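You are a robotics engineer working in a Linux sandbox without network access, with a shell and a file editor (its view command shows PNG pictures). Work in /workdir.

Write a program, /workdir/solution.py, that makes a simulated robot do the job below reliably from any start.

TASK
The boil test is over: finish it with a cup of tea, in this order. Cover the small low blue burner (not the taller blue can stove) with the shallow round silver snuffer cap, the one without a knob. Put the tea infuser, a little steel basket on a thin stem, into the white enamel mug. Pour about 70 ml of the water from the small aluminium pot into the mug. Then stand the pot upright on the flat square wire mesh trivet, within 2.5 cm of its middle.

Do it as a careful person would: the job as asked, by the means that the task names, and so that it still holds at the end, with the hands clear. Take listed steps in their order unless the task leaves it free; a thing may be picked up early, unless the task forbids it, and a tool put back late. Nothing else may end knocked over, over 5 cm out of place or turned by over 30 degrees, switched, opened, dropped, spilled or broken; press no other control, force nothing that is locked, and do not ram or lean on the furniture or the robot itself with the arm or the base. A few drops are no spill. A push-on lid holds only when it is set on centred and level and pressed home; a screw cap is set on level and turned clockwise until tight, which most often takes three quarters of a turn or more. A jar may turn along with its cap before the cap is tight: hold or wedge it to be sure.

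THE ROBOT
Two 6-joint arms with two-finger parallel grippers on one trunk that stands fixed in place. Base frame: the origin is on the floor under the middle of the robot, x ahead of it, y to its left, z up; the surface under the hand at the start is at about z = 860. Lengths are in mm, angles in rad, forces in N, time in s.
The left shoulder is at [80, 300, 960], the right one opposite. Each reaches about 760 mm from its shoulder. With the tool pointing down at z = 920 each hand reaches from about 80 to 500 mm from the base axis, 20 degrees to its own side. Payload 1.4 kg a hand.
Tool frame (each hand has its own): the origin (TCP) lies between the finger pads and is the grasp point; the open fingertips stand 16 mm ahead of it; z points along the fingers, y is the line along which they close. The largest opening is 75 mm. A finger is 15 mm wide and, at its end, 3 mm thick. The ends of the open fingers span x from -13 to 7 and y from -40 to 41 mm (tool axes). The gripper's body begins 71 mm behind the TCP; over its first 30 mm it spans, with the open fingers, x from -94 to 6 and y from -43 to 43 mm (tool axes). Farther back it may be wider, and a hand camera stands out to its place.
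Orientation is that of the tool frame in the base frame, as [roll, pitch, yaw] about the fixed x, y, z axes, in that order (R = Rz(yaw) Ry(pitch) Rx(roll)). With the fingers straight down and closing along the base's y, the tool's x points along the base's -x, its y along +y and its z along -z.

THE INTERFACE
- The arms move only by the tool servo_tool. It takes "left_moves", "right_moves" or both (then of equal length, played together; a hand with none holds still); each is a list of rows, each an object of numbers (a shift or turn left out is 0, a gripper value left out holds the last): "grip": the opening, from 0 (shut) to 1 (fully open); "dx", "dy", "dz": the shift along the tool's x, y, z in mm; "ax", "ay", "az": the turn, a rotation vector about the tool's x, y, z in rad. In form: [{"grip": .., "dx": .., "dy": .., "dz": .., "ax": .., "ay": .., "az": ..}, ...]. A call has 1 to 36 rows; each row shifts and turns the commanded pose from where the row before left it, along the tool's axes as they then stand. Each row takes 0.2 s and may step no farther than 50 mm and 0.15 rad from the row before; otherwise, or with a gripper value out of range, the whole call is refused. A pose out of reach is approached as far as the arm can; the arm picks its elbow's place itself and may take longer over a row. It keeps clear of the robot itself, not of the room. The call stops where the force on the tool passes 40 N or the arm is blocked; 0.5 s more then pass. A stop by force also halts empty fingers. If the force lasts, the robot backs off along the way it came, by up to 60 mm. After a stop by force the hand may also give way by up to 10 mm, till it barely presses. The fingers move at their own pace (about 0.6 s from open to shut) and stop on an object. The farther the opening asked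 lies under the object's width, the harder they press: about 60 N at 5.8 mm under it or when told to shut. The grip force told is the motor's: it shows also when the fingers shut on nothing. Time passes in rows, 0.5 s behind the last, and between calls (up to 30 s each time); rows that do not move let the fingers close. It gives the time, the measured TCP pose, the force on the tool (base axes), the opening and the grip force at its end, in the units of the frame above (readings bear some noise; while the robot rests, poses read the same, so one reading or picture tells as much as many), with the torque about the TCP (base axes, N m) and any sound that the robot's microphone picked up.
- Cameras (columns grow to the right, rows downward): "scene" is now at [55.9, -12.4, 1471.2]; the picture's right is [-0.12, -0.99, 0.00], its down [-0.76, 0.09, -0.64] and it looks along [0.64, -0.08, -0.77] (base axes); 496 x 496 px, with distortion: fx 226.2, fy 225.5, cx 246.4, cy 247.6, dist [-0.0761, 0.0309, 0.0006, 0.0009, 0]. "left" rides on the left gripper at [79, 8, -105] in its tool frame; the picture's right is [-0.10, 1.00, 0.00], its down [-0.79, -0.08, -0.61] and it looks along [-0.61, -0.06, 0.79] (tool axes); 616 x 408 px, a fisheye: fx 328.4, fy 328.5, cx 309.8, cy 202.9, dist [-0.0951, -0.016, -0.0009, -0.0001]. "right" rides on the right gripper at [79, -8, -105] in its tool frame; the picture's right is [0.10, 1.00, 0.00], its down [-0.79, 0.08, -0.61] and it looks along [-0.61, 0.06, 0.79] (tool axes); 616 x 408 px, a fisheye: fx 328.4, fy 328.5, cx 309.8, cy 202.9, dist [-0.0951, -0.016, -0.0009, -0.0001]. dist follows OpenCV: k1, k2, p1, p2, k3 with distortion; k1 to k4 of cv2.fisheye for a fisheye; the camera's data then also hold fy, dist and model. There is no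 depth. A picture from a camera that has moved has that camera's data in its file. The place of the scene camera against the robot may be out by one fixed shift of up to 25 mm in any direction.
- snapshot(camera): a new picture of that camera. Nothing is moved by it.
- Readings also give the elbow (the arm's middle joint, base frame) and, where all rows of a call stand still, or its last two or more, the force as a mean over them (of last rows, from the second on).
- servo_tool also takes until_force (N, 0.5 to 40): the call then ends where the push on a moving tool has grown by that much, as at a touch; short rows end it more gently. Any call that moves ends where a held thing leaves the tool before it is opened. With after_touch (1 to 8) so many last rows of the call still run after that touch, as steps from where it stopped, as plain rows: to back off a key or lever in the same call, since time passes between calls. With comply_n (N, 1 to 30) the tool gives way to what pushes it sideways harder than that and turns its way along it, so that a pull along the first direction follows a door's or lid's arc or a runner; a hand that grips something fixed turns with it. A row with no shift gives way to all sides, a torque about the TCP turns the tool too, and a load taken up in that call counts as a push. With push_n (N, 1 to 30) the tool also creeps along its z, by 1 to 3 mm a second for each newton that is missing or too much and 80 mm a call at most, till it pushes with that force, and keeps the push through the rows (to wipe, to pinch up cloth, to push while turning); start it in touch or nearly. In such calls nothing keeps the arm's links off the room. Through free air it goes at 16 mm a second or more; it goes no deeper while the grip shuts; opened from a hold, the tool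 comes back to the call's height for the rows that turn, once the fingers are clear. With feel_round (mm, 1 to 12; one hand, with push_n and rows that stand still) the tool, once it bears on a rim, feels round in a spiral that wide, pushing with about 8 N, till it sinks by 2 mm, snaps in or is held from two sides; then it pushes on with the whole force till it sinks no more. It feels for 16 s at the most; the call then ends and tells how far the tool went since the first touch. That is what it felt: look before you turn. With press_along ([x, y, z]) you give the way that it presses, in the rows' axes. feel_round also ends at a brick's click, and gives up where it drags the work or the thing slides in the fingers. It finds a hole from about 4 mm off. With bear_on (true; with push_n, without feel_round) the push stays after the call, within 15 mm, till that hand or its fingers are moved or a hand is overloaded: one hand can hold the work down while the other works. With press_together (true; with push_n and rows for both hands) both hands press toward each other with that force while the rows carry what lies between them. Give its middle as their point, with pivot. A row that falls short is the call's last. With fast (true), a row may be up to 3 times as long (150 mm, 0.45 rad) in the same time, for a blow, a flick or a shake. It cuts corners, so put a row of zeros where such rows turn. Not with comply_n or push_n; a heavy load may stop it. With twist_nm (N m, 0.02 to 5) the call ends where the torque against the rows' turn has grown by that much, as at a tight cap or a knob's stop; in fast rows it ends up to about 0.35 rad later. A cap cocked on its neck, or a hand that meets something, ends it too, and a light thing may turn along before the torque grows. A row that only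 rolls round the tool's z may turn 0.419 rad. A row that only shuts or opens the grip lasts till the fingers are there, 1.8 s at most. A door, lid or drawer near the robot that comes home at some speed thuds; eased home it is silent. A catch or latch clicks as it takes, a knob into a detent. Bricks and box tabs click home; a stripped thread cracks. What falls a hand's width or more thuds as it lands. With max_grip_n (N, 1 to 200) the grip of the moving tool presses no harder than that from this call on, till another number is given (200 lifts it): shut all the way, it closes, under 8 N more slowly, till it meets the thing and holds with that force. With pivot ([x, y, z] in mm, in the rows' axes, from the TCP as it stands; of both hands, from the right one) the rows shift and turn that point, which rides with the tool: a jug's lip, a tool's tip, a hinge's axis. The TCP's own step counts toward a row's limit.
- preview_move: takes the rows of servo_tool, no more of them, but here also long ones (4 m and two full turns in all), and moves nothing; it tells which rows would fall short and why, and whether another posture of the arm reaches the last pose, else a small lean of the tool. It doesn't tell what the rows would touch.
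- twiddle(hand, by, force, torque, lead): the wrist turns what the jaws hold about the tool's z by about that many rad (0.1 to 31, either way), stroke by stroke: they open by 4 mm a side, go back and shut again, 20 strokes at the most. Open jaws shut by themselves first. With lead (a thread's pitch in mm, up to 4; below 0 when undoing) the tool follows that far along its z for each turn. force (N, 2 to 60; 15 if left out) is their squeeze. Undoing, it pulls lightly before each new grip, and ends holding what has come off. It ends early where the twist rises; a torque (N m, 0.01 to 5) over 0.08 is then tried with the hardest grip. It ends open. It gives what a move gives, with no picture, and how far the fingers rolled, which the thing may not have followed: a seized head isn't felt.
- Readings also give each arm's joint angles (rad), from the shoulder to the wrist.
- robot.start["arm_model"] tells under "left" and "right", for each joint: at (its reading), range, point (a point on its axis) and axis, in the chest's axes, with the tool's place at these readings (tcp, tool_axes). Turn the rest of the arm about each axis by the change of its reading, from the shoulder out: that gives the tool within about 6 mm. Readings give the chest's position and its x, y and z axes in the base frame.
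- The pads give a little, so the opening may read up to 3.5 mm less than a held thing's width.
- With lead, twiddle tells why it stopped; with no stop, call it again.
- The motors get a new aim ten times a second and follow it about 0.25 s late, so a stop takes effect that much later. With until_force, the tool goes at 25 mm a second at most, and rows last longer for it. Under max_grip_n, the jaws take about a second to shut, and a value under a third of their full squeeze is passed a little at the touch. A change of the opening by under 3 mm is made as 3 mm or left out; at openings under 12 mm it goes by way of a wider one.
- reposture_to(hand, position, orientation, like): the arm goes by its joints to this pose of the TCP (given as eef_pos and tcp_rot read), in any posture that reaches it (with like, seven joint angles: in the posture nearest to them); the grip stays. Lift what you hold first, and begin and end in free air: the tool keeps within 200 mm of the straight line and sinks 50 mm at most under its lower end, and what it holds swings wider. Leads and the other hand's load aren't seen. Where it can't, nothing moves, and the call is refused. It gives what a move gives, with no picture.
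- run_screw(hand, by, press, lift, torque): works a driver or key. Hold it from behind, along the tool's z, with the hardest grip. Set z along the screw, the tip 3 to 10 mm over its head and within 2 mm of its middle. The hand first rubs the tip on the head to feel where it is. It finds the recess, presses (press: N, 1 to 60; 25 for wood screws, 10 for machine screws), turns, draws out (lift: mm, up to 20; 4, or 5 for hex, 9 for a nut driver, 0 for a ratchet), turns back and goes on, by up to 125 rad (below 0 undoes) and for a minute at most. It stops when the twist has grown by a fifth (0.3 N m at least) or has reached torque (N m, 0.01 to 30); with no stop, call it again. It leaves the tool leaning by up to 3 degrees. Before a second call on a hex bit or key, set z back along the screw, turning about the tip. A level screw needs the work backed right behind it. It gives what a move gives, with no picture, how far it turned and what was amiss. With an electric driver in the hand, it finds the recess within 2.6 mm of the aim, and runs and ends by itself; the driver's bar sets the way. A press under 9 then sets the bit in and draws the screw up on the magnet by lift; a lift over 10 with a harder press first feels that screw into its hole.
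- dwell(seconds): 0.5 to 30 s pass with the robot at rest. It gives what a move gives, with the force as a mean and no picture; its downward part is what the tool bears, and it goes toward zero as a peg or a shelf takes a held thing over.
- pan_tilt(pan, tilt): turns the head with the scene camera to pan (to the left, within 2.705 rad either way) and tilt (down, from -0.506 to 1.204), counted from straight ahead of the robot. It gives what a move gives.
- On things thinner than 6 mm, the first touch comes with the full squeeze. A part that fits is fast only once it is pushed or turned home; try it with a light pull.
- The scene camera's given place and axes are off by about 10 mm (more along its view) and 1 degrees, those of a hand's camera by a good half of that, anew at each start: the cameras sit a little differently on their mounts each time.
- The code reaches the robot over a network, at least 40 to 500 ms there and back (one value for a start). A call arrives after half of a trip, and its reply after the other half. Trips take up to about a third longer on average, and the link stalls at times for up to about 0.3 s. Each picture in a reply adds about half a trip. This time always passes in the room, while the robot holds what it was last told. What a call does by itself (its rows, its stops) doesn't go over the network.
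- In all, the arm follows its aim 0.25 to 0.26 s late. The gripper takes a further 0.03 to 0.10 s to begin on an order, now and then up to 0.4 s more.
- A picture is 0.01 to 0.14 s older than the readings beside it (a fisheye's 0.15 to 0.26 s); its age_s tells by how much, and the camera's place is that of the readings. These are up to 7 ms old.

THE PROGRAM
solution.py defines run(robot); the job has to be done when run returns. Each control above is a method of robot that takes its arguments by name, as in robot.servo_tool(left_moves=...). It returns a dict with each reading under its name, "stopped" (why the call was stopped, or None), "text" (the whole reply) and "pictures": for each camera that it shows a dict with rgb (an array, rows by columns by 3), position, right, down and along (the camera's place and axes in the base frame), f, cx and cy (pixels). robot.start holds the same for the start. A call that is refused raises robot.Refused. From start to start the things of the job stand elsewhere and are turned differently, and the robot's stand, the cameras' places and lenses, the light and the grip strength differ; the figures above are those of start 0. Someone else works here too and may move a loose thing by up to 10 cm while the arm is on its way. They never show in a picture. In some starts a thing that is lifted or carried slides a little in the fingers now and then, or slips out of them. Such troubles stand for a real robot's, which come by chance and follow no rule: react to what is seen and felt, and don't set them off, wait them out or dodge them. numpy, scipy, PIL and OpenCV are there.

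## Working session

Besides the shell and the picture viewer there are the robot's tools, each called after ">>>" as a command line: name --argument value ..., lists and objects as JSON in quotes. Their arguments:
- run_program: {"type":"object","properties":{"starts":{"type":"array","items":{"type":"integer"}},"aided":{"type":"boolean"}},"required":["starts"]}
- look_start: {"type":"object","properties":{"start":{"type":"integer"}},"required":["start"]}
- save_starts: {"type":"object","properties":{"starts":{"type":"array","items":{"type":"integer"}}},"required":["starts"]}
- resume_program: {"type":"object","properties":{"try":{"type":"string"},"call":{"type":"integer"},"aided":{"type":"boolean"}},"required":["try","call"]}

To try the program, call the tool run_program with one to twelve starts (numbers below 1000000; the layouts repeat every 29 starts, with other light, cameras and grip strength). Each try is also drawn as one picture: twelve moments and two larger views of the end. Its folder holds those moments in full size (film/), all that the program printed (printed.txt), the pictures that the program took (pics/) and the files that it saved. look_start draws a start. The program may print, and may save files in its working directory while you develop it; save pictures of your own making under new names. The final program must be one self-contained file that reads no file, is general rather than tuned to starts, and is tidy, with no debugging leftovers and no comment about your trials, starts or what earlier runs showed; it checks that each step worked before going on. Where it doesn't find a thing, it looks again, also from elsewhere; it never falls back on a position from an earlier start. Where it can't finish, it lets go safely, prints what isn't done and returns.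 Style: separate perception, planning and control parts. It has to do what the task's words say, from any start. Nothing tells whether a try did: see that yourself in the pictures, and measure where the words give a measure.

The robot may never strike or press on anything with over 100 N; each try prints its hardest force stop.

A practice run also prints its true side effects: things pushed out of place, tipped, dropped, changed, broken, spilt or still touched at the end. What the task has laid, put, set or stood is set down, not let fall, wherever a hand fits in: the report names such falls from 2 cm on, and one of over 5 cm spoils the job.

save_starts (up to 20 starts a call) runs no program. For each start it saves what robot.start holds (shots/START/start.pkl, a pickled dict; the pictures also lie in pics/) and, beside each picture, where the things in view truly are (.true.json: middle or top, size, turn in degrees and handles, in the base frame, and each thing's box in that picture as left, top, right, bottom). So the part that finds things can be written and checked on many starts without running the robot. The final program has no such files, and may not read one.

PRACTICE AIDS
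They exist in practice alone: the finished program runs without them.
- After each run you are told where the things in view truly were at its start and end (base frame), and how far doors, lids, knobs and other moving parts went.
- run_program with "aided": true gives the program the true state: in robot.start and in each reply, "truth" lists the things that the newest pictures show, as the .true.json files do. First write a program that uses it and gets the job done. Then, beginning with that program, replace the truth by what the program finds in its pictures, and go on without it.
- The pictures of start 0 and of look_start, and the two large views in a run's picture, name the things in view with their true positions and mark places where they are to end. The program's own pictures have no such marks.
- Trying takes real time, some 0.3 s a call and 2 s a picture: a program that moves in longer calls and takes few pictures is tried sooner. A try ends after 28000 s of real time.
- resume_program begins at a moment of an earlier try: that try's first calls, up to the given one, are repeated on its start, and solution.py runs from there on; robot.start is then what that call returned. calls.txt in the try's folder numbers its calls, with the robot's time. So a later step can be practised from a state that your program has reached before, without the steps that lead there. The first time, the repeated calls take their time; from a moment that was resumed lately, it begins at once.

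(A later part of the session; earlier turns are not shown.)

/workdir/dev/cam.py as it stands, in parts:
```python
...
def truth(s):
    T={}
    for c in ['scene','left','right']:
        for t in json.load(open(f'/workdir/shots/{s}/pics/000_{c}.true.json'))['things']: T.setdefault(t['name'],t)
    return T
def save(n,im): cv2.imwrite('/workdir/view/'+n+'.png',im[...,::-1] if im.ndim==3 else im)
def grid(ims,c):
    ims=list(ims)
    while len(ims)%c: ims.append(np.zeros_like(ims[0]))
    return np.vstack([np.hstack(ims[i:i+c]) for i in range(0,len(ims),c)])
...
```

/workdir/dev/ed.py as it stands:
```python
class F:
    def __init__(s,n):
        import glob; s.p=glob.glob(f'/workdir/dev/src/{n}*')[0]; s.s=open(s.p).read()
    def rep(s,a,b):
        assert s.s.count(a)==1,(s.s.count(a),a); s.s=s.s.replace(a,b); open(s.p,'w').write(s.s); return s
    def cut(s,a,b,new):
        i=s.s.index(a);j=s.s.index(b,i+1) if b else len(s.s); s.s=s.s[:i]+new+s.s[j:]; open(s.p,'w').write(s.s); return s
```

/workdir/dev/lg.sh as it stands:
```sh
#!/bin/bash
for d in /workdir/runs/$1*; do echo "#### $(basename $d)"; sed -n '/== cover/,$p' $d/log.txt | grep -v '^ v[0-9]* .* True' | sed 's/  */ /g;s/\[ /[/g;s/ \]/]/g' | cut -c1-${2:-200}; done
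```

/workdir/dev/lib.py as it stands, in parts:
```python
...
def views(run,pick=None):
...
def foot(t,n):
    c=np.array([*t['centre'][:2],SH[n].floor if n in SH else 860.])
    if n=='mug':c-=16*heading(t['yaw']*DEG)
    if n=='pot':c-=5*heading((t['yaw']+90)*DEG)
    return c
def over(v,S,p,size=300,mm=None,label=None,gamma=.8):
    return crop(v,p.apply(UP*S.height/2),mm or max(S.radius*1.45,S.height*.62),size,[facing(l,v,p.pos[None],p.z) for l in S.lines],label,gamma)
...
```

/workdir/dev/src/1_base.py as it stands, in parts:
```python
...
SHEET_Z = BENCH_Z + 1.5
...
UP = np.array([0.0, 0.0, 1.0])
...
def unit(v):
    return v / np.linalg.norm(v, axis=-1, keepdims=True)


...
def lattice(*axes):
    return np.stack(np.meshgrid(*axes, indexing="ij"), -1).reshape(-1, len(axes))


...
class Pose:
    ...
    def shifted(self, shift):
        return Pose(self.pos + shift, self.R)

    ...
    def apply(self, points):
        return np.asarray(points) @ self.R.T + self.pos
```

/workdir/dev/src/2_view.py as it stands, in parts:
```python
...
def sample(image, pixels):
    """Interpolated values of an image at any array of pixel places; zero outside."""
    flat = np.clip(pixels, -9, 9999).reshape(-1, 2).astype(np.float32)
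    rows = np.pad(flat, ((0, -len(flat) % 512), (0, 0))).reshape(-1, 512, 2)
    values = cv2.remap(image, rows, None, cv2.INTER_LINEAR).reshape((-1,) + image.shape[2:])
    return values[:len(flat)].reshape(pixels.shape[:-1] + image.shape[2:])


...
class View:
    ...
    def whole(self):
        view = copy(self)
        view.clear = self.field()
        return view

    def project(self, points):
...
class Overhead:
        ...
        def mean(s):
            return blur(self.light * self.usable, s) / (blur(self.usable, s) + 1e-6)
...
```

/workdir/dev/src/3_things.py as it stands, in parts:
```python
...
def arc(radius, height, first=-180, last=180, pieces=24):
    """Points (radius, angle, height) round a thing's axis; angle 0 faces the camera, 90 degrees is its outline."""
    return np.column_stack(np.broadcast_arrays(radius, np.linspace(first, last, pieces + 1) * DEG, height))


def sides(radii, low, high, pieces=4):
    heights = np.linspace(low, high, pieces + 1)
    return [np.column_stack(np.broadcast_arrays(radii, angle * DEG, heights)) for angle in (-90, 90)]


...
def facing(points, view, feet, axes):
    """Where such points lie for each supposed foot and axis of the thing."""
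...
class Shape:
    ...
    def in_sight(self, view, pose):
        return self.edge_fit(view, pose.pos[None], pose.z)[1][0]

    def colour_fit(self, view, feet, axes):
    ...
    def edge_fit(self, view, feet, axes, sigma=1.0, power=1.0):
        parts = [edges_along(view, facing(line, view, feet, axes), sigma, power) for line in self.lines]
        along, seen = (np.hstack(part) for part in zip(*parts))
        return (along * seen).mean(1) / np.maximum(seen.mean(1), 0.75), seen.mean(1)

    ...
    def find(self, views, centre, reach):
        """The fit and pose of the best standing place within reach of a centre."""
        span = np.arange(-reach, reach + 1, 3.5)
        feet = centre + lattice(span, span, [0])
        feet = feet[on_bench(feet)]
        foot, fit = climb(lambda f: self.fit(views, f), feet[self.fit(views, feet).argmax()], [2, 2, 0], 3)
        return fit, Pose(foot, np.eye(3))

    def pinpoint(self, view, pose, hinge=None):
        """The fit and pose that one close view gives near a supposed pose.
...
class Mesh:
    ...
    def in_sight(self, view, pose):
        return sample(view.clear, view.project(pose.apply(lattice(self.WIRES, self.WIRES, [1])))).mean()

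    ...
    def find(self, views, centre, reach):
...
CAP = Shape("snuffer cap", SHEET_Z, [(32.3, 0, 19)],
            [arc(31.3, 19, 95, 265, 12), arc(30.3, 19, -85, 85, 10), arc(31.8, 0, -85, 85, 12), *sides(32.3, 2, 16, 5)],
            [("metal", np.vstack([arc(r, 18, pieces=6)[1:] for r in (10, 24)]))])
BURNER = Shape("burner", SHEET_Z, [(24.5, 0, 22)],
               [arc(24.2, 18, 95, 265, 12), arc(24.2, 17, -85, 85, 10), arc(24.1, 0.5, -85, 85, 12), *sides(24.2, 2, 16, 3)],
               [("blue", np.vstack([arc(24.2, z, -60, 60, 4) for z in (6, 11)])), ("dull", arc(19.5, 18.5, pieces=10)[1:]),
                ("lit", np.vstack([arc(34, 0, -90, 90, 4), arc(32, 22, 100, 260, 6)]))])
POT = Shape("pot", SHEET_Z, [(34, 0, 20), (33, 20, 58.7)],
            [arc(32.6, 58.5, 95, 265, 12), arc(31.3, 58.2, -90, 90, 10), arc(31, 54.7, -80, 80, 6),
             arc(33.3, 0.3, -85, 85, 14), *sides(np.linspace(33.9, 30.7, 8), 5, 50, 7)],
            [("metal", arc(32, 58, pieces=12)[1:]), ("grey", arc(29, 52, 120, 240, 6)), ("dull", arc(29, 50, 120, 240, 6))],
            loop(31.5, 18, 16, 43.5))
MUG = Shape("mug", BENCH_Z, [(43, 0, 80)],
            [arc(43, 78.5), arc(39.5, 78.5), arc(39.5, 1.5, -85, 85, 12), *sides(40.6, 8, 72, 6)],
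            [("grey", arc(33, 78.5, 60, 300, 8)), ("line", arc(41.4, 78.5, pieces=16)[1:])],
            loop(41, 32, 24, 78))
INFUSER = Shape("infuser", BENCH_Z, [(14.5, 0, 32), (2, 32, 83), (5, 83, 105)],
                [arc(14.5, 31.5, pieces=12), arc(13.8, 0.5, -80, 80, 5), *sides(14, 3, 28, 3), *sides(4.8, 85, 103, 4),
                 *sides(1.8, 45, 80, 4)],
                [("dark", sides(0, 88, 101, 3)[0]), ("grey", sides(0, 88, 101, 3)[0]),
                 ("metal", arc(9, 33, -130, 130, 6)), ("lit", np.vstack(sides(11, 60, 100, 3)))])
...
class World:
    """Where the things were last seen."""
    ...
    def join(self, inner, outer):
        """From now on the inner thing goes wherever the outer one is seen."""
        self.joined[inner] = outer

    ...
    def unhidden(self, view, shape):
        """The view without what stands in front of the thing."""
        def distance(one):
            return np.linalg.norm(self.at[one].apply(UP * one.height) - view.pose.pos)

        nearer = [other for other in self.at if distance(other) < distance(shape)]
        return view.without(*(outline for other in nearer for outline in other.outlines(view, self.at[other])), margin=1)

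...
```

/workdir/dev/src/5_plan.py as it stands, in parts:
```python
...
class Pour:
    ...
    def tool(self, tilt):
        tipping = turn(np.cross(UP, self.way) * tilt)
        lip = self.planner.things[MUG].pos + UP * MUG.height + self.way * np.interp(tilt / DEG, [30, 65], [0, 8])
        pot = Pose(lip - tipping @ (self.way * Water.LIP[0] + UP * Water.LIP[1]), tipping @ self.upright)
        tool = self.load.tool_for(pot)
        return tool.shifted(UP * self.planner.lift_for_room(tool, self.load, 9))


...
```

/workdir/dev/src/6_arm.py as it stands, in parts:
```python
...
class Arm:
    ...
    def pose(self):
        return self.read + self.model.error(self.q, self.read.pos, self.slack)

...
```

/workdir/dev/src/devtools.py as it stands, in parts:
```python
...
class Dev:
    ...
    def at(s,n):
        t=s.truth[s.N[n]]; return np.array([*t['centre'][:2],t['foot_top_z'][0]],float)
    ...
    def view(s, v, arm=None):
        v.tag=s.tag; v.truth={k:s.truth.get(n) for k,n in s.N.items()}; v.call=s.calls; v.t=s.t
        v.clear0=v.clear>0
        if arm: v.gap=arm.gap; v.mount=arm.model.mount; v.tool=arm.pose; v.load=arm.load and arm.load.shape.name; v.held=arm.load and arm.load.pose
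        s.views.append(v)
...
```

```bash
cd /workdir/dev; ls; ls ../runs; ls ../runs/010*; cat x1.py; cat > flag.py <<'E'
import pickle,glob,numpy as np
np.set_printoptions(precision=2,suppress=True,linewidth=200)
L=pickle.load(open(glob.glob('/workdir/runs/010*')[0]+'/lag.pkl','rb'))
prev={}
for side,cmds,q,t,load,call,lag,pos in L:
    if side in prev and 55<call<100:
        pq,pc=prev[side]
        print(call,side[0],len(cmds),int(load),'dc',np.degrees(cmds[-1]-pc),'dq',np.degrees(q-pq),'lag',np.degrees(cmds[-1]-q))
    prev[side]=(q,cmds[-1])
E
python3 flag.py | sed 's/  */ /g;s/\[ /[/g' | tail -32
```

```text
build.sh
cam.py
ed.py
exp_base.py
exp_setup.py
kin.py
lg.sh
lib.py
list.py
old
src
t1.py
t2.py
t3.py
tplan.py
view.py
x1.py
003_start0
004_start1
004_start11
004_start3
005_start11
006_start0
007_start4
008_start14
009_start14
010_start5
011_start5
calls.txt
film
film.png
lag.pkl
log.txt
pics
printed.txt
solution.py
views.pkl
def _run(robot):
    H=Hands(robot);H.arm=a=H.arms['right'];a.model.mount=Pose(np.array([79.,-8,-105]),np.eye(3))
    for P,lean in (([650,-190,975],50),([430,-120,1000],28)):
        p=a.model.easy_pose(np.array(P,float),lean*DEG);H.travel(p);out=heading(a.model.outward(p.pos))
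        print('spare',a.kin.inverse(p)[1])
        def st():
            d=a.read-p;return f"({d[:3]@out:.1f},{d[2]:.1f},{d[3:]@np.cross(UP,out)/DEG:.1f})"
        o=[st()]
        for i in range(4): a.play([a.command]*3);o.append(st())
        print('rest',*o)
        for name,d,n in (('up',2*UP,8),('down',-2*UP,12),('up',2*UP,4),('in',-2*out,5),('out',2*out,5)):
            o=[]
            for i in range(n): a.play([a.command.shifted(d)]);o.append(st())
            a.play([a.command]*8);print(name,((a.command-p)[:3]@out).round(),(a.command-p)[2].round(),*o,'rest',st())
        for d in (15*UP,-15*UP):
            a.play([p.shifted(d)]*2+[p.shifted(d*k/5) for k in range(4,-1,-1)]);o=[st()];a.play([p]*5);o.append(st())
            a.play([p.shifted(UP*z) for z in (5,-4.5,4,-3.5,3,-2.5,2,-1,0)]);print('from',d[2],*o,'dither',st())
62 l 2 1 dc [-0.04 -1.27 -1.34 2.72 0.24 -0.07] dq [-0.09 0.03 -0.82 1.71 -0.11 -0.05] lag [-0.05 -0.71 -0.7 1.27 0.16 -0.01]
63 l 1 1 dc [0. -0.9 0.18 -0.11 0.33 0.02] dq [-0.07 -0.56 -0. 0.66 0.47 -0.05] lag [0.03 -1.05 -0.52 0.5 0.02 0.06]
64 l 1 1 dc [0. 0. 0. 0. 0. 0.] dq [0.05 0.08 -0.16 0.19 0.04 0.03] lag [-0.03 -1.13 -0.36 0.31 -0.02 0.03]
66 l 10 1 dc [6.72 19.19 -40.18 21.52 -0.26 0.16] dq [6.5 17.58 -40.43 21.83 -0.16 0.13] lag [0.19 0.48 -0.1 -0. -0.13 0.06]
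67 l 1 1 dc [0.28 0.39 -0.2 0.04 -0.12 0.04] dq [0.35 0.18 0.89 -0.27 -0.03 -0.02] lag [0.13 0.68 -1.19 0.31 -0.21 0.12]
68 l 1 1 dc [-0.06 0.08 -0.85 0.16 -0.1 0.06] dq [-0.01 -0.27 0.63 -0.93 -0.06 0.09] lag [0.07 1.03 -2.67 1.39 -0.25 0.09]
69 l 1 1 dc [0. 0. 0. 0. 0. 0.] dq [-0. 0.05 -0.07 0.02 -0. -0. ] lag [0.08 0.98 -2.6 1.37 -0.24 0.09]
71 l 16 1 dc [-6.81 -18.22 42.85 -24.48 0.33 -0.3 ] dq [-6.53 -17.88 39.53 -22.06 0.15 -0.11] lag [-0.2 0.64 0.72 -1.05 -0.06 -0.09]
72 l 1 1 dc [-0.32 0.71 0.66 -1.03 -0.07 -0.07] dq [-0.39 0.14 1.25 -2.3 -0.43 -0.08] lag [-0.13 1.2 0.13 0.22 0.3 -0.08]
73 l 1 1 dc [0.07 0.5 -0.59 1.2 0.38 0.04] dq [0.02 0.06 -0.08 0.02 0.07 0.02] lag [-0.08 1.64 -0.37 1.39 0.61 -0.06]
74 l 2 0 dc [0. 0. 0. 0. 0. 0.] dq [0.01 0.62 -0.15 0.44 0.15 -0.02] lag [-0.09 1.03 -0.23 0.95 0.46 -0.04]
75 l 5 0 dc [-0.03 -9.36 10.09 -0.7 -0.02 -0.01] dq [-0.03 -7.67 9.86 -0.93 0.1 0.02] lag [-0.09 -0.67 0. 1.18 0.34 -0.07]
76 l 2 0 dc [0. 0. 0. 0. 0. 0.] dq [-0. 0.01 0.11 -0. 0. -0. ] lag [-0.08 -0.68 -0.1 1.19 0.34 -0.07]
77 l 6 0 dc [0.08 -2.94 -18.84 21.4 -0.34 0.07] dq [-0.03 -2.72 -17.99 22.02 -0.04 -0.06] lag [0.03 -0.9 -0.96 0.56 0.04 0.06]
78 l 1 0 dc [-0.03 1.14 -2.63 2.79 -0.04 -0.06] dq [-0.03 0.2 -3.21 3.01 -0.02 -0.03] lag [0.03 0.04 -0.38 0.34 0.02 0.03]
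79 l 3 0 dc [0.97 14.74 -31.78 26.61 0.65 0.78] dq [0.86 14.51 -31.88 27.47 0.21 0.51] lag [0.14 0.27 -0.28 -0.51 0.47 0.3 ]
80 l 3 0 dc [0.13 3.5 4.04 -7.58 -0. -0.04] dq [0.14 2.95 4.14 -7.77 0.1 0.18] lag [0.12 0.82 -0.38 -0.33 0.37 0.08]
81 l 1 0 dc [0. 0. 0. 0. 0. 0.] dq [-0.01 -0.06 0.18 -0.12 -0.01 -0.01] lag [0.14 0.88 -0.56 -0.21 0.38 0.09]
83 l 3 0 dc [-0.14 -2.63 -5.78 8.31 -0.38 -0.09] dq [-0.1 -0.36 -5.43 7.45 -0.14 -0.11] lag [0.1 -1.38 -0.91 0.65 0.13 0.11]
84 l 4 0 dc [6.54 0.84 3.32 -11.83 0.58 0.21] dq [6.48 -1.32 4.06 -11.9 0.33 0.27] lag [0.16 0.78 -1.64 0.72 0.39 0.05]
85 l 3 0 dc [0.1 5.04 0.94 -6.17 0.03 -0. ] dq [0.18 5.32 -1.43 -4.58 0.14 0.06] lag [0.08 0.49 0.73 -0.88 0.27 -0. ]
86 l 1 0 dc [0. 0. 0. 0. 0. 0.] dq [0.02 0.01 0.1 -0.11 0.13 0.01] lag [0.06 0.48 0.63 -0.77 0.14 -0.02]
88 l 3 0 dc [-0.07 -3.52 -4.21 7.41 -0.14 0.02] dq [-0.1 -2.58 -2.65 6.02 -0.17 -0.09] lag [0.1 -0.46 -0.93 0.62 0.17 0.09]
89 l 4 0 dc [7.19 -6.67 2.34 4.56 0.23 0.13] dq [7. -6.14 1.13 4.91 -0.11 0.01] lag [0.29 -0.99 0.28 0.27 0.51 0.21]
90 l 1 0 dc [0. 0. 0. 0. 0. 0.] dq [0.06 -0.13 0.26 -0.13 -0.03 -0.04] lag [0.23 -0.87 0.03 0.4 0.54 0.25]
92 l 7 0 dc [-13.3 2.71 0.5 4.77 -0.11 0.08] dq [-12.94 2.22 -0.9 6.07 0.74 0.28] lag [-0.12 -0.37 1.42 -0.9 -0.3 0.05]
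93 l 3 0 dc [-0.25 3.73 3.69 -7.32 0.06 0.02] dq [-0.17 2.79 5.17 -7.56 -0.05 -0. ] lag [-0.21 0.57 -0.06 -0.65 -0.19 0.07]
94 l 1 0 dc [0. 0. 0. 0. 0. 0.] dq [0. 0.19 -0.36 0.28 0. 0. ] lag [-0.21 0.37 0.3 -0.93 -0.2 0.07]
96 l 3 0 dc [0.22 -4.72 -1.92 6.93 0.2 -0.06] dq [0.04 -3.5 -1.22 5.29 0.02 -0.07] lag [-0.04 -0.85 -0.39 0.71 -0.02 0.08]
97 l 4 0 dc [-2.52 -13.06 29.81 -29.03 -5.59 -4.7 ] dq [-2.35 -12.76 29.64 -28.08 -5.28 -4.38] lag [-0.21 -1.15 -0.22 -0.24 -0.34 -0.24]
98 l 5 0 dc [-0.04 2.38 16.32 -18.8 -0.05 -0.02] dq [0.09 0.41 15.77 -18.5 0.12 0.07] lag [-0.34 0.81 0.33 -0.54 -0.5 -0.33]
99 l 1 0 dc [-0.25 0.87 0.26 -0.51 -0.47 -0.33] dq [-0.19 0.67 0.79 -0.82 -0.12 -0.23] lag [-0.4 1.01 -0.19 -0.22 -0.85 -0.43]
```

```bash
cd /workdir/dev; grep -E 'spare|from|^rest' ../runs/011*/log.txt; ./lg.sh 010 170
```

```text
spare 45.80039762061233
rest (-1.1,-0.9,0.3) (-1.2,-0.9,0.3) (-1.2,-0.9,0.3) (-1.1,-0.9,0.3) (-1.1,-1.0,0.3)
from 15.0 (-0.5,6.0,-0.5) (-0.5,5.8,-0.4) dither (-0.7,2.6,-0.3)
from -15.0 (-0.6,0.5,-0.4) (-0.5,0.5,-0.4) dither (-0.4,2.7,-0.3)
spare 97.71079970246063
rest (1.5,-1.7,0.1) (1.4,-1.6,0.1) (1.4,-1.6,0.1) (1.4,-1.6,0.1) (1.4,-1.6,0.1)
from 15.0 (0.1,4.5,-0.3) (-0.3,3.6,-0.2) dither (-0.5,0.7,-0.0)
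from -15.0 (-0.9,-1.9,0.1) (-0.7,-1.7,0.1) dither (-0.4,0.4,-0.0)
#### 010_start5
== cover the burner 43 85.4
 v11 pot 0.72 [-1 0] | bur 0.88 [0 0] | snu 0.62 [-1 0]
pick snuffer cap c49 left lean 50 swing 0 (24, 20)
 v12 ready 0.68 [3.03 -0.48 -0.44] vs truth [17.5 -20.5 -0.4] tilt 0.0/0
 shut 63.5 [0.81 -1.49 -0.1] lag [-0.79 0.77 -5.31] vs truth [17.5 -19.5 -0.4] tilt 0.0/0
 v13 load 0.67 gap 63.5 [-0.8 0.3 1.4 -0. -0.4] vs truth [19.1 -20.9 1.1] tilt 0.7/1
 v14 load 0.66 gap 63.5 [0.4 -0.1 -0.3 -0. 0.4] vs truth [16.8 -24.4 3.2] tilt 0.3/1
 v14 pot 0.34 sight 0.7 wide 0.34 [13 -15] | bur 0.82 [12 -11]
SETBACK 70 the snuffer cap can't be set down there as it is held
 v15 pot 0.65 [2 -4] | bur 0.88 [-14 15] | snu 0.70 [0 0]
 v16 pot 0.63 [1 -3] | bur 0.88 [0 0] | snu 0.61 [-2 -2]
 v17 pot 0.76 [2 -3] | bur 0.82 [2 0]
 v18 pot 0.68 [2 -2] | bur 0.89 [0 0] | snu 0.55 [2 0]
pick snuffer cap c95 left lean 50 swing -5 (24, 13)
 v19 ready 0.71 [0.84 -0.44 -5.87] vs truth [19.2 -20.9 -2.3] tilt 0.0/0
 shut 63.9 [0.35 0.19 -0.24] lag [-0.77 -1.9 -5.45] vs truth [18.2 -21.9 -2.3] tilt 0.0/0
 v20 load 0.69 gap 63.9 [-0.2 0.3 -1.7 -0. 1.1] vs truth [17.5 -21.4 -1.] tilt 2.0/1
 v21 load 0.77 gap 63.9 [-0.6 -0.6 0.9 0. 0.] vs truth [16.8 -22.9 -0.5] tilt 0.8/0
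 v21 pot 0.40 sight 0.7 wide 0.40 [-2 2] | bur 0.80 [2 -2]
 v22 load 0.75 gap 63.9 [0.8 0.6 -1.1 0. -0.8] vs truth [14.7 -21.7 -1.] tilt 1.2/1
 v22 pot 0.54 [-2 2] | bur 0.90 [0 0]
 v23 load 0.74 gap 63.9 [0.1 -0.1 0. -0. 0.4] vs truth [14.7 -21.9 -1.] tilt 0.8/1
 burner 0.82 [-0.18 -0.62 0.48] vs truth [16.8 -22.1 -0.] tilt 0.0/0
 down [-0.44 -0.46 1.33] lag [0.84 -0.15 -4.63]
 v24 load 0.71 gap 63.9 [-0.1 -0. -0.1 0. 0.] vs truth [13.6 -22.6 -0.6] tilt 0.5/1
 v25 pot 0.73 [-1 -1] | snu 0.78 [2 -1]
 END [2.17 -2.1 9.4] cap [645.0, 19.0, 879.0] yaw 57.0 tilt 0 z [870.0, 889.0] burner [642.0, 19.0, 873.0] yaw -89.0 tilt 0 z [862.0, 884.0]
== put the infuser into the mug 145 255.9
 v26 mug 0.67 [0 -6] | pot 0.78 [0 0] | snu 0.63 [0 -2] | inf 0.67 [2 -1] | tri 0.52 [2 -4]
 v27 mug 0.75 [-2 -6] | pot 0.76 [1 2] | snu 0.68 [-2 2] | inf 0.69 [0 -2] | tri 0.59 [2 -4]
pick infuser c154 right lean 28 swing 0 (24, 0)
 v28 ready 0.77 [-0.55 3.04 1.59] vs truth [18.9 -10. 2.1] tilt 0.0/0
 shut 10.2 [-1.78 -0.45 -4.28] lag [1.15 -0.27 -0.32] vs truth [19.9 -11. 1.1] tilt 0.0/1
 v29 load 0.62 gap 10.2 [0.3 -1.1 -2.9 0. -0.7] vs truth [18.7 -12.7 4.1] tilt 1.5/1
 v30 load 0.60 gap 10.2 [0.6 0.1 -1.2 0. 0.4] vs truth [4.1 -13.2 5.2] tilt 0.7/1
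 v30 mug 0.73 [-2 -2] | pot 0.80 [4 2] | snu 0.68 [4 2] | tri 0.61 [4 -4]
 v31 load 0.57 gap 10.2 [-0.4 0. 0.1 0. -0.4] vs truth [4.2 -15.4 4.4] tilt 0.1/1
 v31 pot 0.75 [0 0] | snu 0.66 [2 0] | tri 0.66 [2 -4]
 down [2.02 -0.09 4.29] lag [-2.8 -2.11 -11.04]
 v32 load 0.44 gap 10.2 [0.5 0.2 -0.4 -0. -0.8] vs truth [3.6 -14.8 3.5] tilt 1.8/1
 v33 mug 0.35 sight 0.9 wide 0.35 [2 -4] | tri 0.63 [2 -4]
 END infuser [407.0, -263.0, 916.0] yaw 31.0 tilt 0 z [864.0, 969.0] mug [384.0, -279.0, 900.0] yaw -166.0 tilt 0 z [860.0, 940.0]
== pour the water and stand the pot on the trivet 193 336.9
 v34 pot 0.75 [0 0] | snu 0.68 [0 2]
 water [[0.75, 95.47], [0.22, 97.0], [0.69, 93.94]] handle 159.0 177.0 pot [667.0, -93.0, 891.0] yaw 49.0 tilt 0 z [862.0, 920.0]
 v37 pot 0.76 [-1 -1] | snu 0.69 [0 -2]
pick pot c212 right lean 46 swing 0 (24, 0)
 v38 ready 0.64 [-0.3 0.03 1.32] vs truth [10.4 -26.2 1.2] tilt 0.0/0
 shut 63.2 [-1.42 -0.21 -6.03] lag [1.31 0.08 9.67] vs truth [10.4 -24.2 1.2] tilt 0.0/0
 v39 load 0.34 gap 63.2 [-0.7 0.4 1.7 0. 1.5] vs truth [13.1 -23.3 0.2] tilt 0.4/1
 v40 load 0.58 gap 63.2 [0.1 0.1 -2.2 -0. -0.7] vs truth [5.9 -11.6 2.2] tilt 0.5/1
 v40 mug 0.35 sight 0.7 wide 0.35 [0 -3] | snu 0.65 [6 -1] | tri 0.50 [7 -4]
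 v41 load 0.48 gap 63.2 [-0.5 -0.4 0.6 0. 0.] vs truth [6.1 -14.8 2.3] tilt 0.4/1
 v41 snu 0.59 [4 -2] | tri 0.58 [6 -4]
pour c239 32.4 67.8 way -53 hand -10
 v42 load 0.50 gap 63.2 [-0.4 0. 2.2 0. -1.9] vs truth [6.8 -13.2 -2.3] tilt 31.1/32
 v42 snu 0.57 [5 2] | tri 0.61 [4 0]
 at last [3.16 0.44 3.72] 66.15108569741257
 v43 load 0.42 gap 63.2 [0.5 -0.1 -0.8 0. 1.1] vs truth [2.3 -11.8 -5.2] tilt 66.9/66
 at last [0.1 -0.04 0.65] 68.78614888280433
 v44 load 0.39 gap 63.2 [0.3 -0. -0.3 0. 0.] vs truth [2. -12.1 -4.9] tilt 68.8/68
 v45 load 0.51 gap 63.2 [0.8 0.3 0. -0. 1.5] vs truth [13.7 -14.3 1.] tilt 2.0/1
 v45 tri 0.79 [2 -2]
 v46 load 0.44 gap 63.2 [-0.3 -0.1 0.3 0. 0.] vs truth [15.3 -17.7 -0.1] tilt 2.0/1
 v46 
 down [1.23 -0.01 0.6] lag [0.47 -1.14 -3.97]
 v47 load 0.42 gap 63.2 [-0.2 0. 0.3 0. 0.] vs truth [15.7 -16.5 -0.1] tilt 0.4/2
 v48 pot 0.72 [-1 -2] | snu 0.79 [-2 -2]
 water [[0.76, 37.24], [0.8, 38.07], [0.64, 35.58]] handle -168.60955493698086 174.0 pot [493.0, -16.0, 891.0] yaw 63.0 tilt 0 z [862.0, 921.0]
 END poured 58.234411943623066 [0.84 -1.78 2.57] trivet [495.0, -20.0, 861.0] yaw -90.0 tilt 0 z [860.0, 862.0]
 v51 mug 0.13 sight 0.9 wide 0.12 [-12 -4] | pot 0.66 [0 0]
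 search mug 0.56 [404. -288. 860.]
 v56 mug 0.46 [-2 -4] | pot 0.65 [0 2]
```

```bash
cd /workdir/dev; python3 - <<'E'
from ed import F
f=F(3)
f.rep('''            sight = sample(view.clear, view.project(feet + axes * self.height / 2)) > 0.5
''','''            sight = sample(view.clear, view.project(facing(corners, view, feet, axes))).mean(1) > 0.55
''')
f.rep('''        total, weight = np.zeros(len(feet)), np.zeros(len(feet))
''','''        corners = np.vstack([*sides(self.radius, 0, self.height, 1), [0, 0, self.height / 2]])
        total, weight = np.zeros(len(feet)), np.zeros(len(feet))
''')
E
cat > t4.py <<'E'
from lib import *
V=views('010*',lambda i,d:i in(11,14,21,22,23,27,30,31,33,40,41,42,51,56))
V={v.i:v for v in V}
b=BURNER.find([V[11]],np.array([660,0,SHEET_Z]),30)[1]
for i in(11,14,21,22,23):
    v=V[i];f,p=BURNER.find([v],b.pos,14);g,q=BURNER.pinpoint(v,p);h,r=BURNER.pinpoint(v,b)
    print(i,'dist',np.linalg.norm(v.pose.pos-b.pos).round(),'elev',unit(v.pose.pos-b.pos)[2].round(2),round(f,2),p.pos-b.pos,round(g,2),q.pos-b.pos,round(h,2),r.pos-b.pos)
m=MUG.find([V[27]],np.array([410,-290,860.]),30)[1]
W=World();W.at[MUG]=m
ims=[]
for i in(27,30,31,33,40,41,42,51,56):
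    if i==33: W.at[INFUSER]=m.shifted(np.array([8,12,4.]))
    v=W.unhidden(V[i],MUG);f,p=MUG.find([v],m.pos,14);h,r=MUG.pinpoint(v,m)
    print(i,'dist',np.linalg.norm(v.pose.pos-m.pos).round(),'elev',unit(v.pose.pos-m.pos)[2].round(2),'sight',MUG.in_sight(v,m).round(2),round(f,2),p.pos-m.pos,round(h,2),r.pos-m.pos,'col',MUG.colour_fit(v,r.pos[None],UP))
    ims.append(over(V[i],MUG,r,300,75))
save(grid(ims,5))
E
python3 t4.py; grep -n "def grid" -A6 cam.py;  grep -n "def save" -A3 cam.py
```

```text
11 dist 261.0 elev 0.59 0.88 [0. 0. 0.] 0.88 [-1.05 -0.43  1.04] 0.88 [-1.05 -0.43  1.04]
14 dist 154.0 elev 0.38 0.85 [10.5 -7.5  0. ] 0.69 [10.08 -7.98 -0.36] 0.88 [ 0.3  -1.34  4.03]
21 dist 151.0 elev 0.32 0.83 [-6.   7.5  0. ] 0.87 [-4.69  6.88 -0.4 ] 0.81 [ 5.22  0.88 -4.13]
22 dist 150.0 elev 0.36 0.9 [-4.  7.  0.] 0.81 [-3.78  5.43  0.6 ] 0.81 [-1.74  4.61  0.01]
23 dist 150.0 elev 0.36 0.88 [-4.5  7.   0. ] 0.82 [-3.75  6.42  0.48] 0.81 [-3.1   5.9   0.44]
27 dist 534.0 elev 0.43 sight 0.87 0.75 [0. 0. 0.] 0.73 [1.38 1.14 0.16] col [0.79]
30 dist 306.0 elev 0.88 sight 0.82 0.62 [0.5 2.5 0. ] 0.6 [0.38 2.12 1.56] col [0.74]
31 dist 271.0 elev 0.92 sight 0.38 0.32 [4. 4. 0.] 0.27 [0.03 4.51 3.69] col [0.58]
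33 dist 246.0 elev 0.89 sight 0.88 0.59 [1.  1.5 0. ] 0.59 [-0.3  3.  -0.2] col [0.72]
40 dist 339.0 elev 0.71 sight 0.71 0.38 [ 7.5 -3.5  0. ] 0.66 [-1.73  1.04  3.55] col [0.8]
41 dist 240.0 elev 0.75 sight 0.66 0.3 [ 3.5 -3.   0. ] 0.51 [-0.9   1.93  0.71] col [0.75]
42 dist 251.0 elev 0.83 sight 0.83 0.38 [2.  1.5 0. ] 0.36 [ 0.49  3.72 -0.61] col [0.6]
51 dist 242.0 elev 0.89 sight 0.91 0.64 [-1.  3.  0.] 0.63 [-0.58  2.74  0.12] col [0.75]
56 dist 245.0 elev 0.89 sight 0.88 0.63 [-1.   3.5  0. ] 0.6 [-0.4   3.13 -0.26] col [0.72]
28:def grid(ims,c):
29-    ims=list(ims)
30-    while len(ims)%c: ims.append(np.zeros_like(ims[0]))
31-    return np.vstack([np.hstack(ims[i:i+c]) for i in range(0,len(ims),c)])
32-def pic(run,name):
33-    import glob
34-    d=glob.glob(f'/workdir/runs/{run}*')[0]
27:def save(n,im): cv2.imwrite('/workdir/view/'+n+'.png',im[...,::-1] if im.ndim==3 else im)
28-def grid(ims,c):
29-    ims=list(ims)
30-    while len(ims)%c: ims.append(np.zeros_like(ims[0]))Traceback (most recent call last):
  File "/workdir/dev/t4.py", line 16, in <module>
    save(grid(ims,5))
    ~~~~^^^^^^^^^^^^^
TypeError: save() missing 1 required positional argument: 'im'
```

View /workdir/view/a.png

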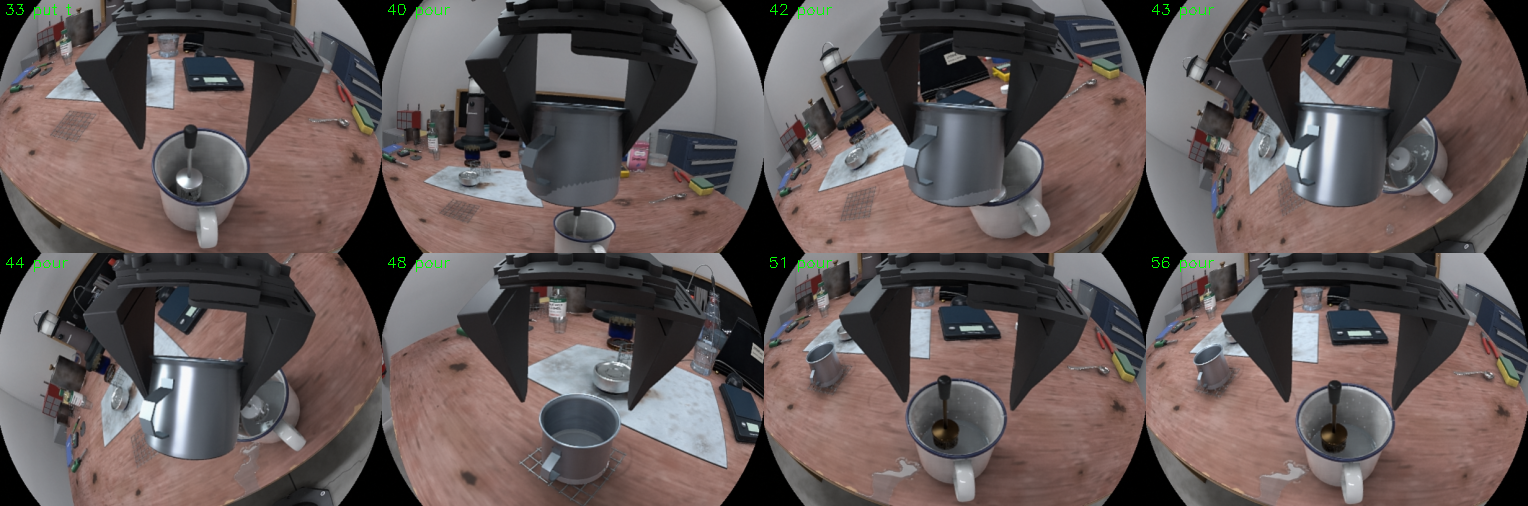

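```bash
cd /workdir/dev; cat > t4.py <<'E'
from lib import *
V=views('010*',lambda i,d:i in(11,14,21,22,23))
V={v.i:v for v in V}
b=BURNER.find([V[11]],np.array([660,0,SHEET_Z]),30)[1]
ims=[]
for i in(14,21,22):
    v=V[i];f,p=BURNER.find([v],b.pos,14);g,q=BURNER.pinpoint(v,p);h,r=BURNER.pinpoint(v,b)
    for x in(q,r):
        s=BURNER.edge_fit(v,x.pos[None],UP,.8,.75)[0][0]
        ims.append(over(v,BURNER,x,420,36,label=f'{i} {s:.3f}'))
save('a',grid(ims,3))
E
python3 t4.py
```

```text
(no output)
```

View /workdir/view/a.png

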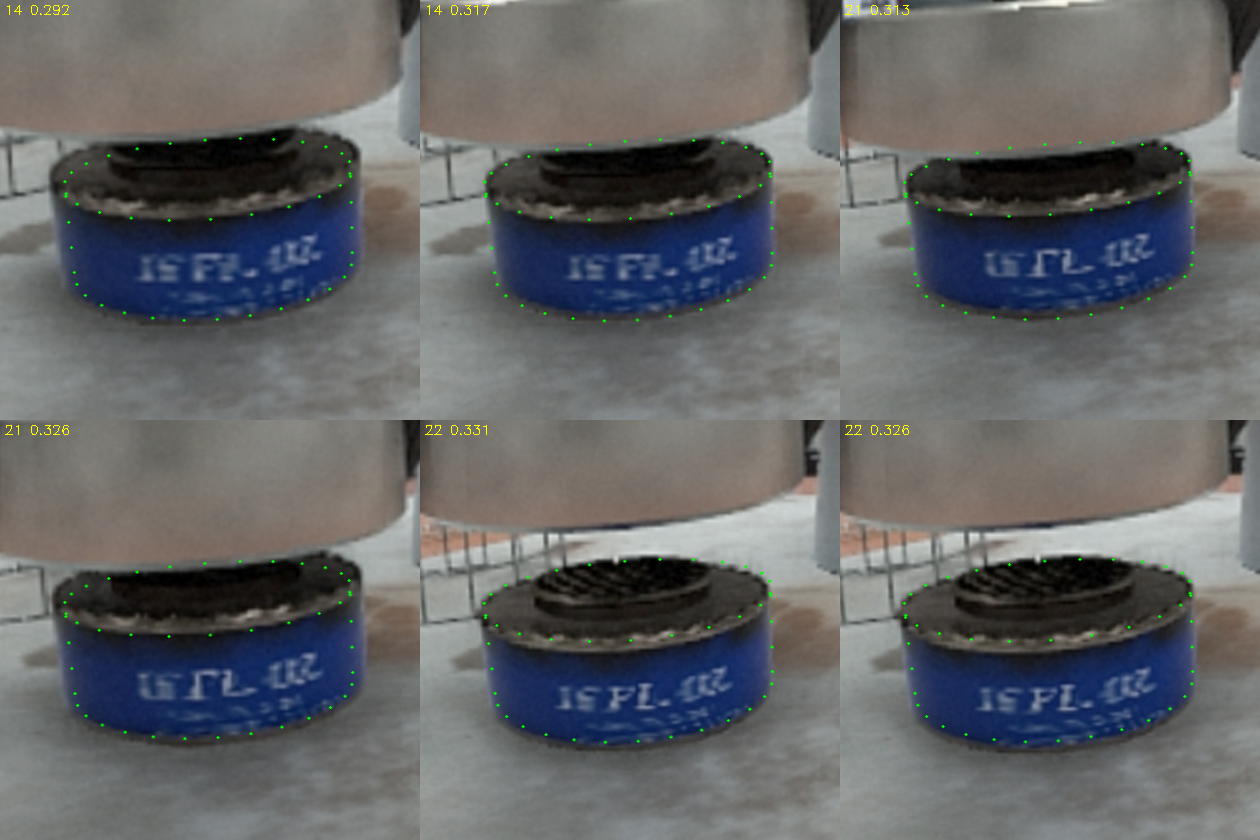

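```bash
cd /workdir/dev; cat > t5.py <<'E'
from lib import *
import dataclasses
V={v.i:v for v in views('010*',lambda i,d:i in(11,12,14,18,19,21,22,23,27,28,37,38,13,20,39,40,29,30))}
def prof(S,v,p,power=.75,sig=.8):
    mid=p.apply(UP*S.height/2);ray=unit(mid-v.pose.pos);side=unit(np.cross(ray,UP));B=np.array([side,np.cross(side,ray),ray]);o=[]
    for d in range(-14,15,2):
        g=lattice(np.arange(-3,3.1,.25),np.arange(-3,3.1,.25),[d]);o.append(S.edge_fit(v,p.pos+g@B,p.z,sig,power)[0].max())
    o=np.array(o);return ' '.join(f'{x:3.0f}' for x in 100*o/o.max())
b=BURNER.find([V[11]],np.array([660,0,SHEET_Z]),30)[1]
B2=dataclasses.replace(BURNER,lines=[arc(24.2, 17.5, 95, 265, 12), arc(24.2, 16.5, -85, 85, 10), arc(24.1, 0.8, -85, 85, 12), *sides(24.2, 2, 16, 12)])
for i in(14,21,22):
    v=V[i];p=BURNER.pinpoint(v,b if i==14 else BURNER.find([v],b.pos,14)[1])[1]
    print('burner',i);print(prof(BURNER,v,p));print(prof(B2,v,p));print(prof(B2,v,p,.5))
for S,a,i,c in((CAP,11,12,None),(CAP,18,19,None),(POT,37,38,None),(INFUSER,27,28,None)):
    n=S.name.split()[-1];p=S.find([V[a]],foot(V[a].truth[n],n),40)[1];q=S.pinpoint(V[i],p)[1]
    print(n,i,q.pos-p.pos);print(prof(S,V[i],q));print(prof(S,V[i],q,.5))
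for S,i in((CAP,13),(CAP,22),(POT,39),(POT,40),(INFUSER,30)):
    v=V[i].whole();q=S.pinpoint(v,v.tool@v.held,v.tool.R[:,1])[1];print('held',S.name,i);print(prof(S,v,q));print(prof(S,v,q,.5))
E
python3 t5.py
```

```text
burner 14
 58  60  65  70  81  90  98 100  97  93  93  92  93  91  91
 50  52  60  64  67  83  95 100  99  93  90  87  82  78  72
 51  53  59  64  68  80  93 100  98  99  95  90  83  77  70
burner 21
 51  54  55  56  65  79  91  96  92  92  94  93  97 100 100
 55  54  53  57  60  71  87  98 100  96  94  90  87  82  76
 53  53  53  59  63  70  85  97 100  97  94  91  87  83  77
burner 22
 68  70  75  78  88  98  97 100  98  95  85  80  74  75  76
 64  64  67  70  81  94 100  99  91  85  75  69  66  64  64
 67  68  69  70  74  87  95 100  93  86  76  67  67  65  60
cap 12 [-1.91  1.75 -0.6 ]
 78  79  83  84  88  94  98 100  96  90  85  80  77  72  67
 82  84  90  91  96  98 100  96  90  82  79  77  74  73  73
cap 19 [ 2.16 -5.68 -2.2 ]
 75  77  76  79  84  89  95 100  98  91  86  82  77  71  62
 76  78  77  79  84  89  94 100  96  91  82  78  73  67  65
pot 38 [-0.46  0.38  1.21]
 62  65  77  84  88  93  96 100  94  98  90  84  82  80  76
 67  72  84  93  94  99 100 100  96  95  84  85  90  84  73
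infuser 28 [0.32 1.94 1.77]
 90  94  97  99  98  99 100 100  99  99  97  96  95  93  90
 88  93  96  98  98  98  99 100 100 100 100  99  98  95  91
held snuffer cap 13
 61  66  65  65  65  71  89 100  90  83  81  77  70  65  63
 60  65  67  68  65  74  95 100  87  79  76  71  66  64  62
held snuffer cap 22
 51  56  57  64  79  88  93 100  95  90  86  80  75  73  74
 53  62  58  65  84  96 100  98  93  85  81  79  80  78  77
held pot 39
 61  66  72  70  66  75  84 100  85  75  75  76  79  81  82
 63  67  72  70  67  76  84 100  81  78  78  80  83  84  85
held pot 40
 64  70  73  75  79  83  93 100  89  87  86  90  94  96  99
 64  70  73  75  82  85  91  95  87  86  87  93  96  98 100
held infuser 30
 60  60  76  84  90  81  91 100  97  92  88  85  82  81  75
 58  59  75  84  89  79  90 100  99  93  90  89  88  84  78
```

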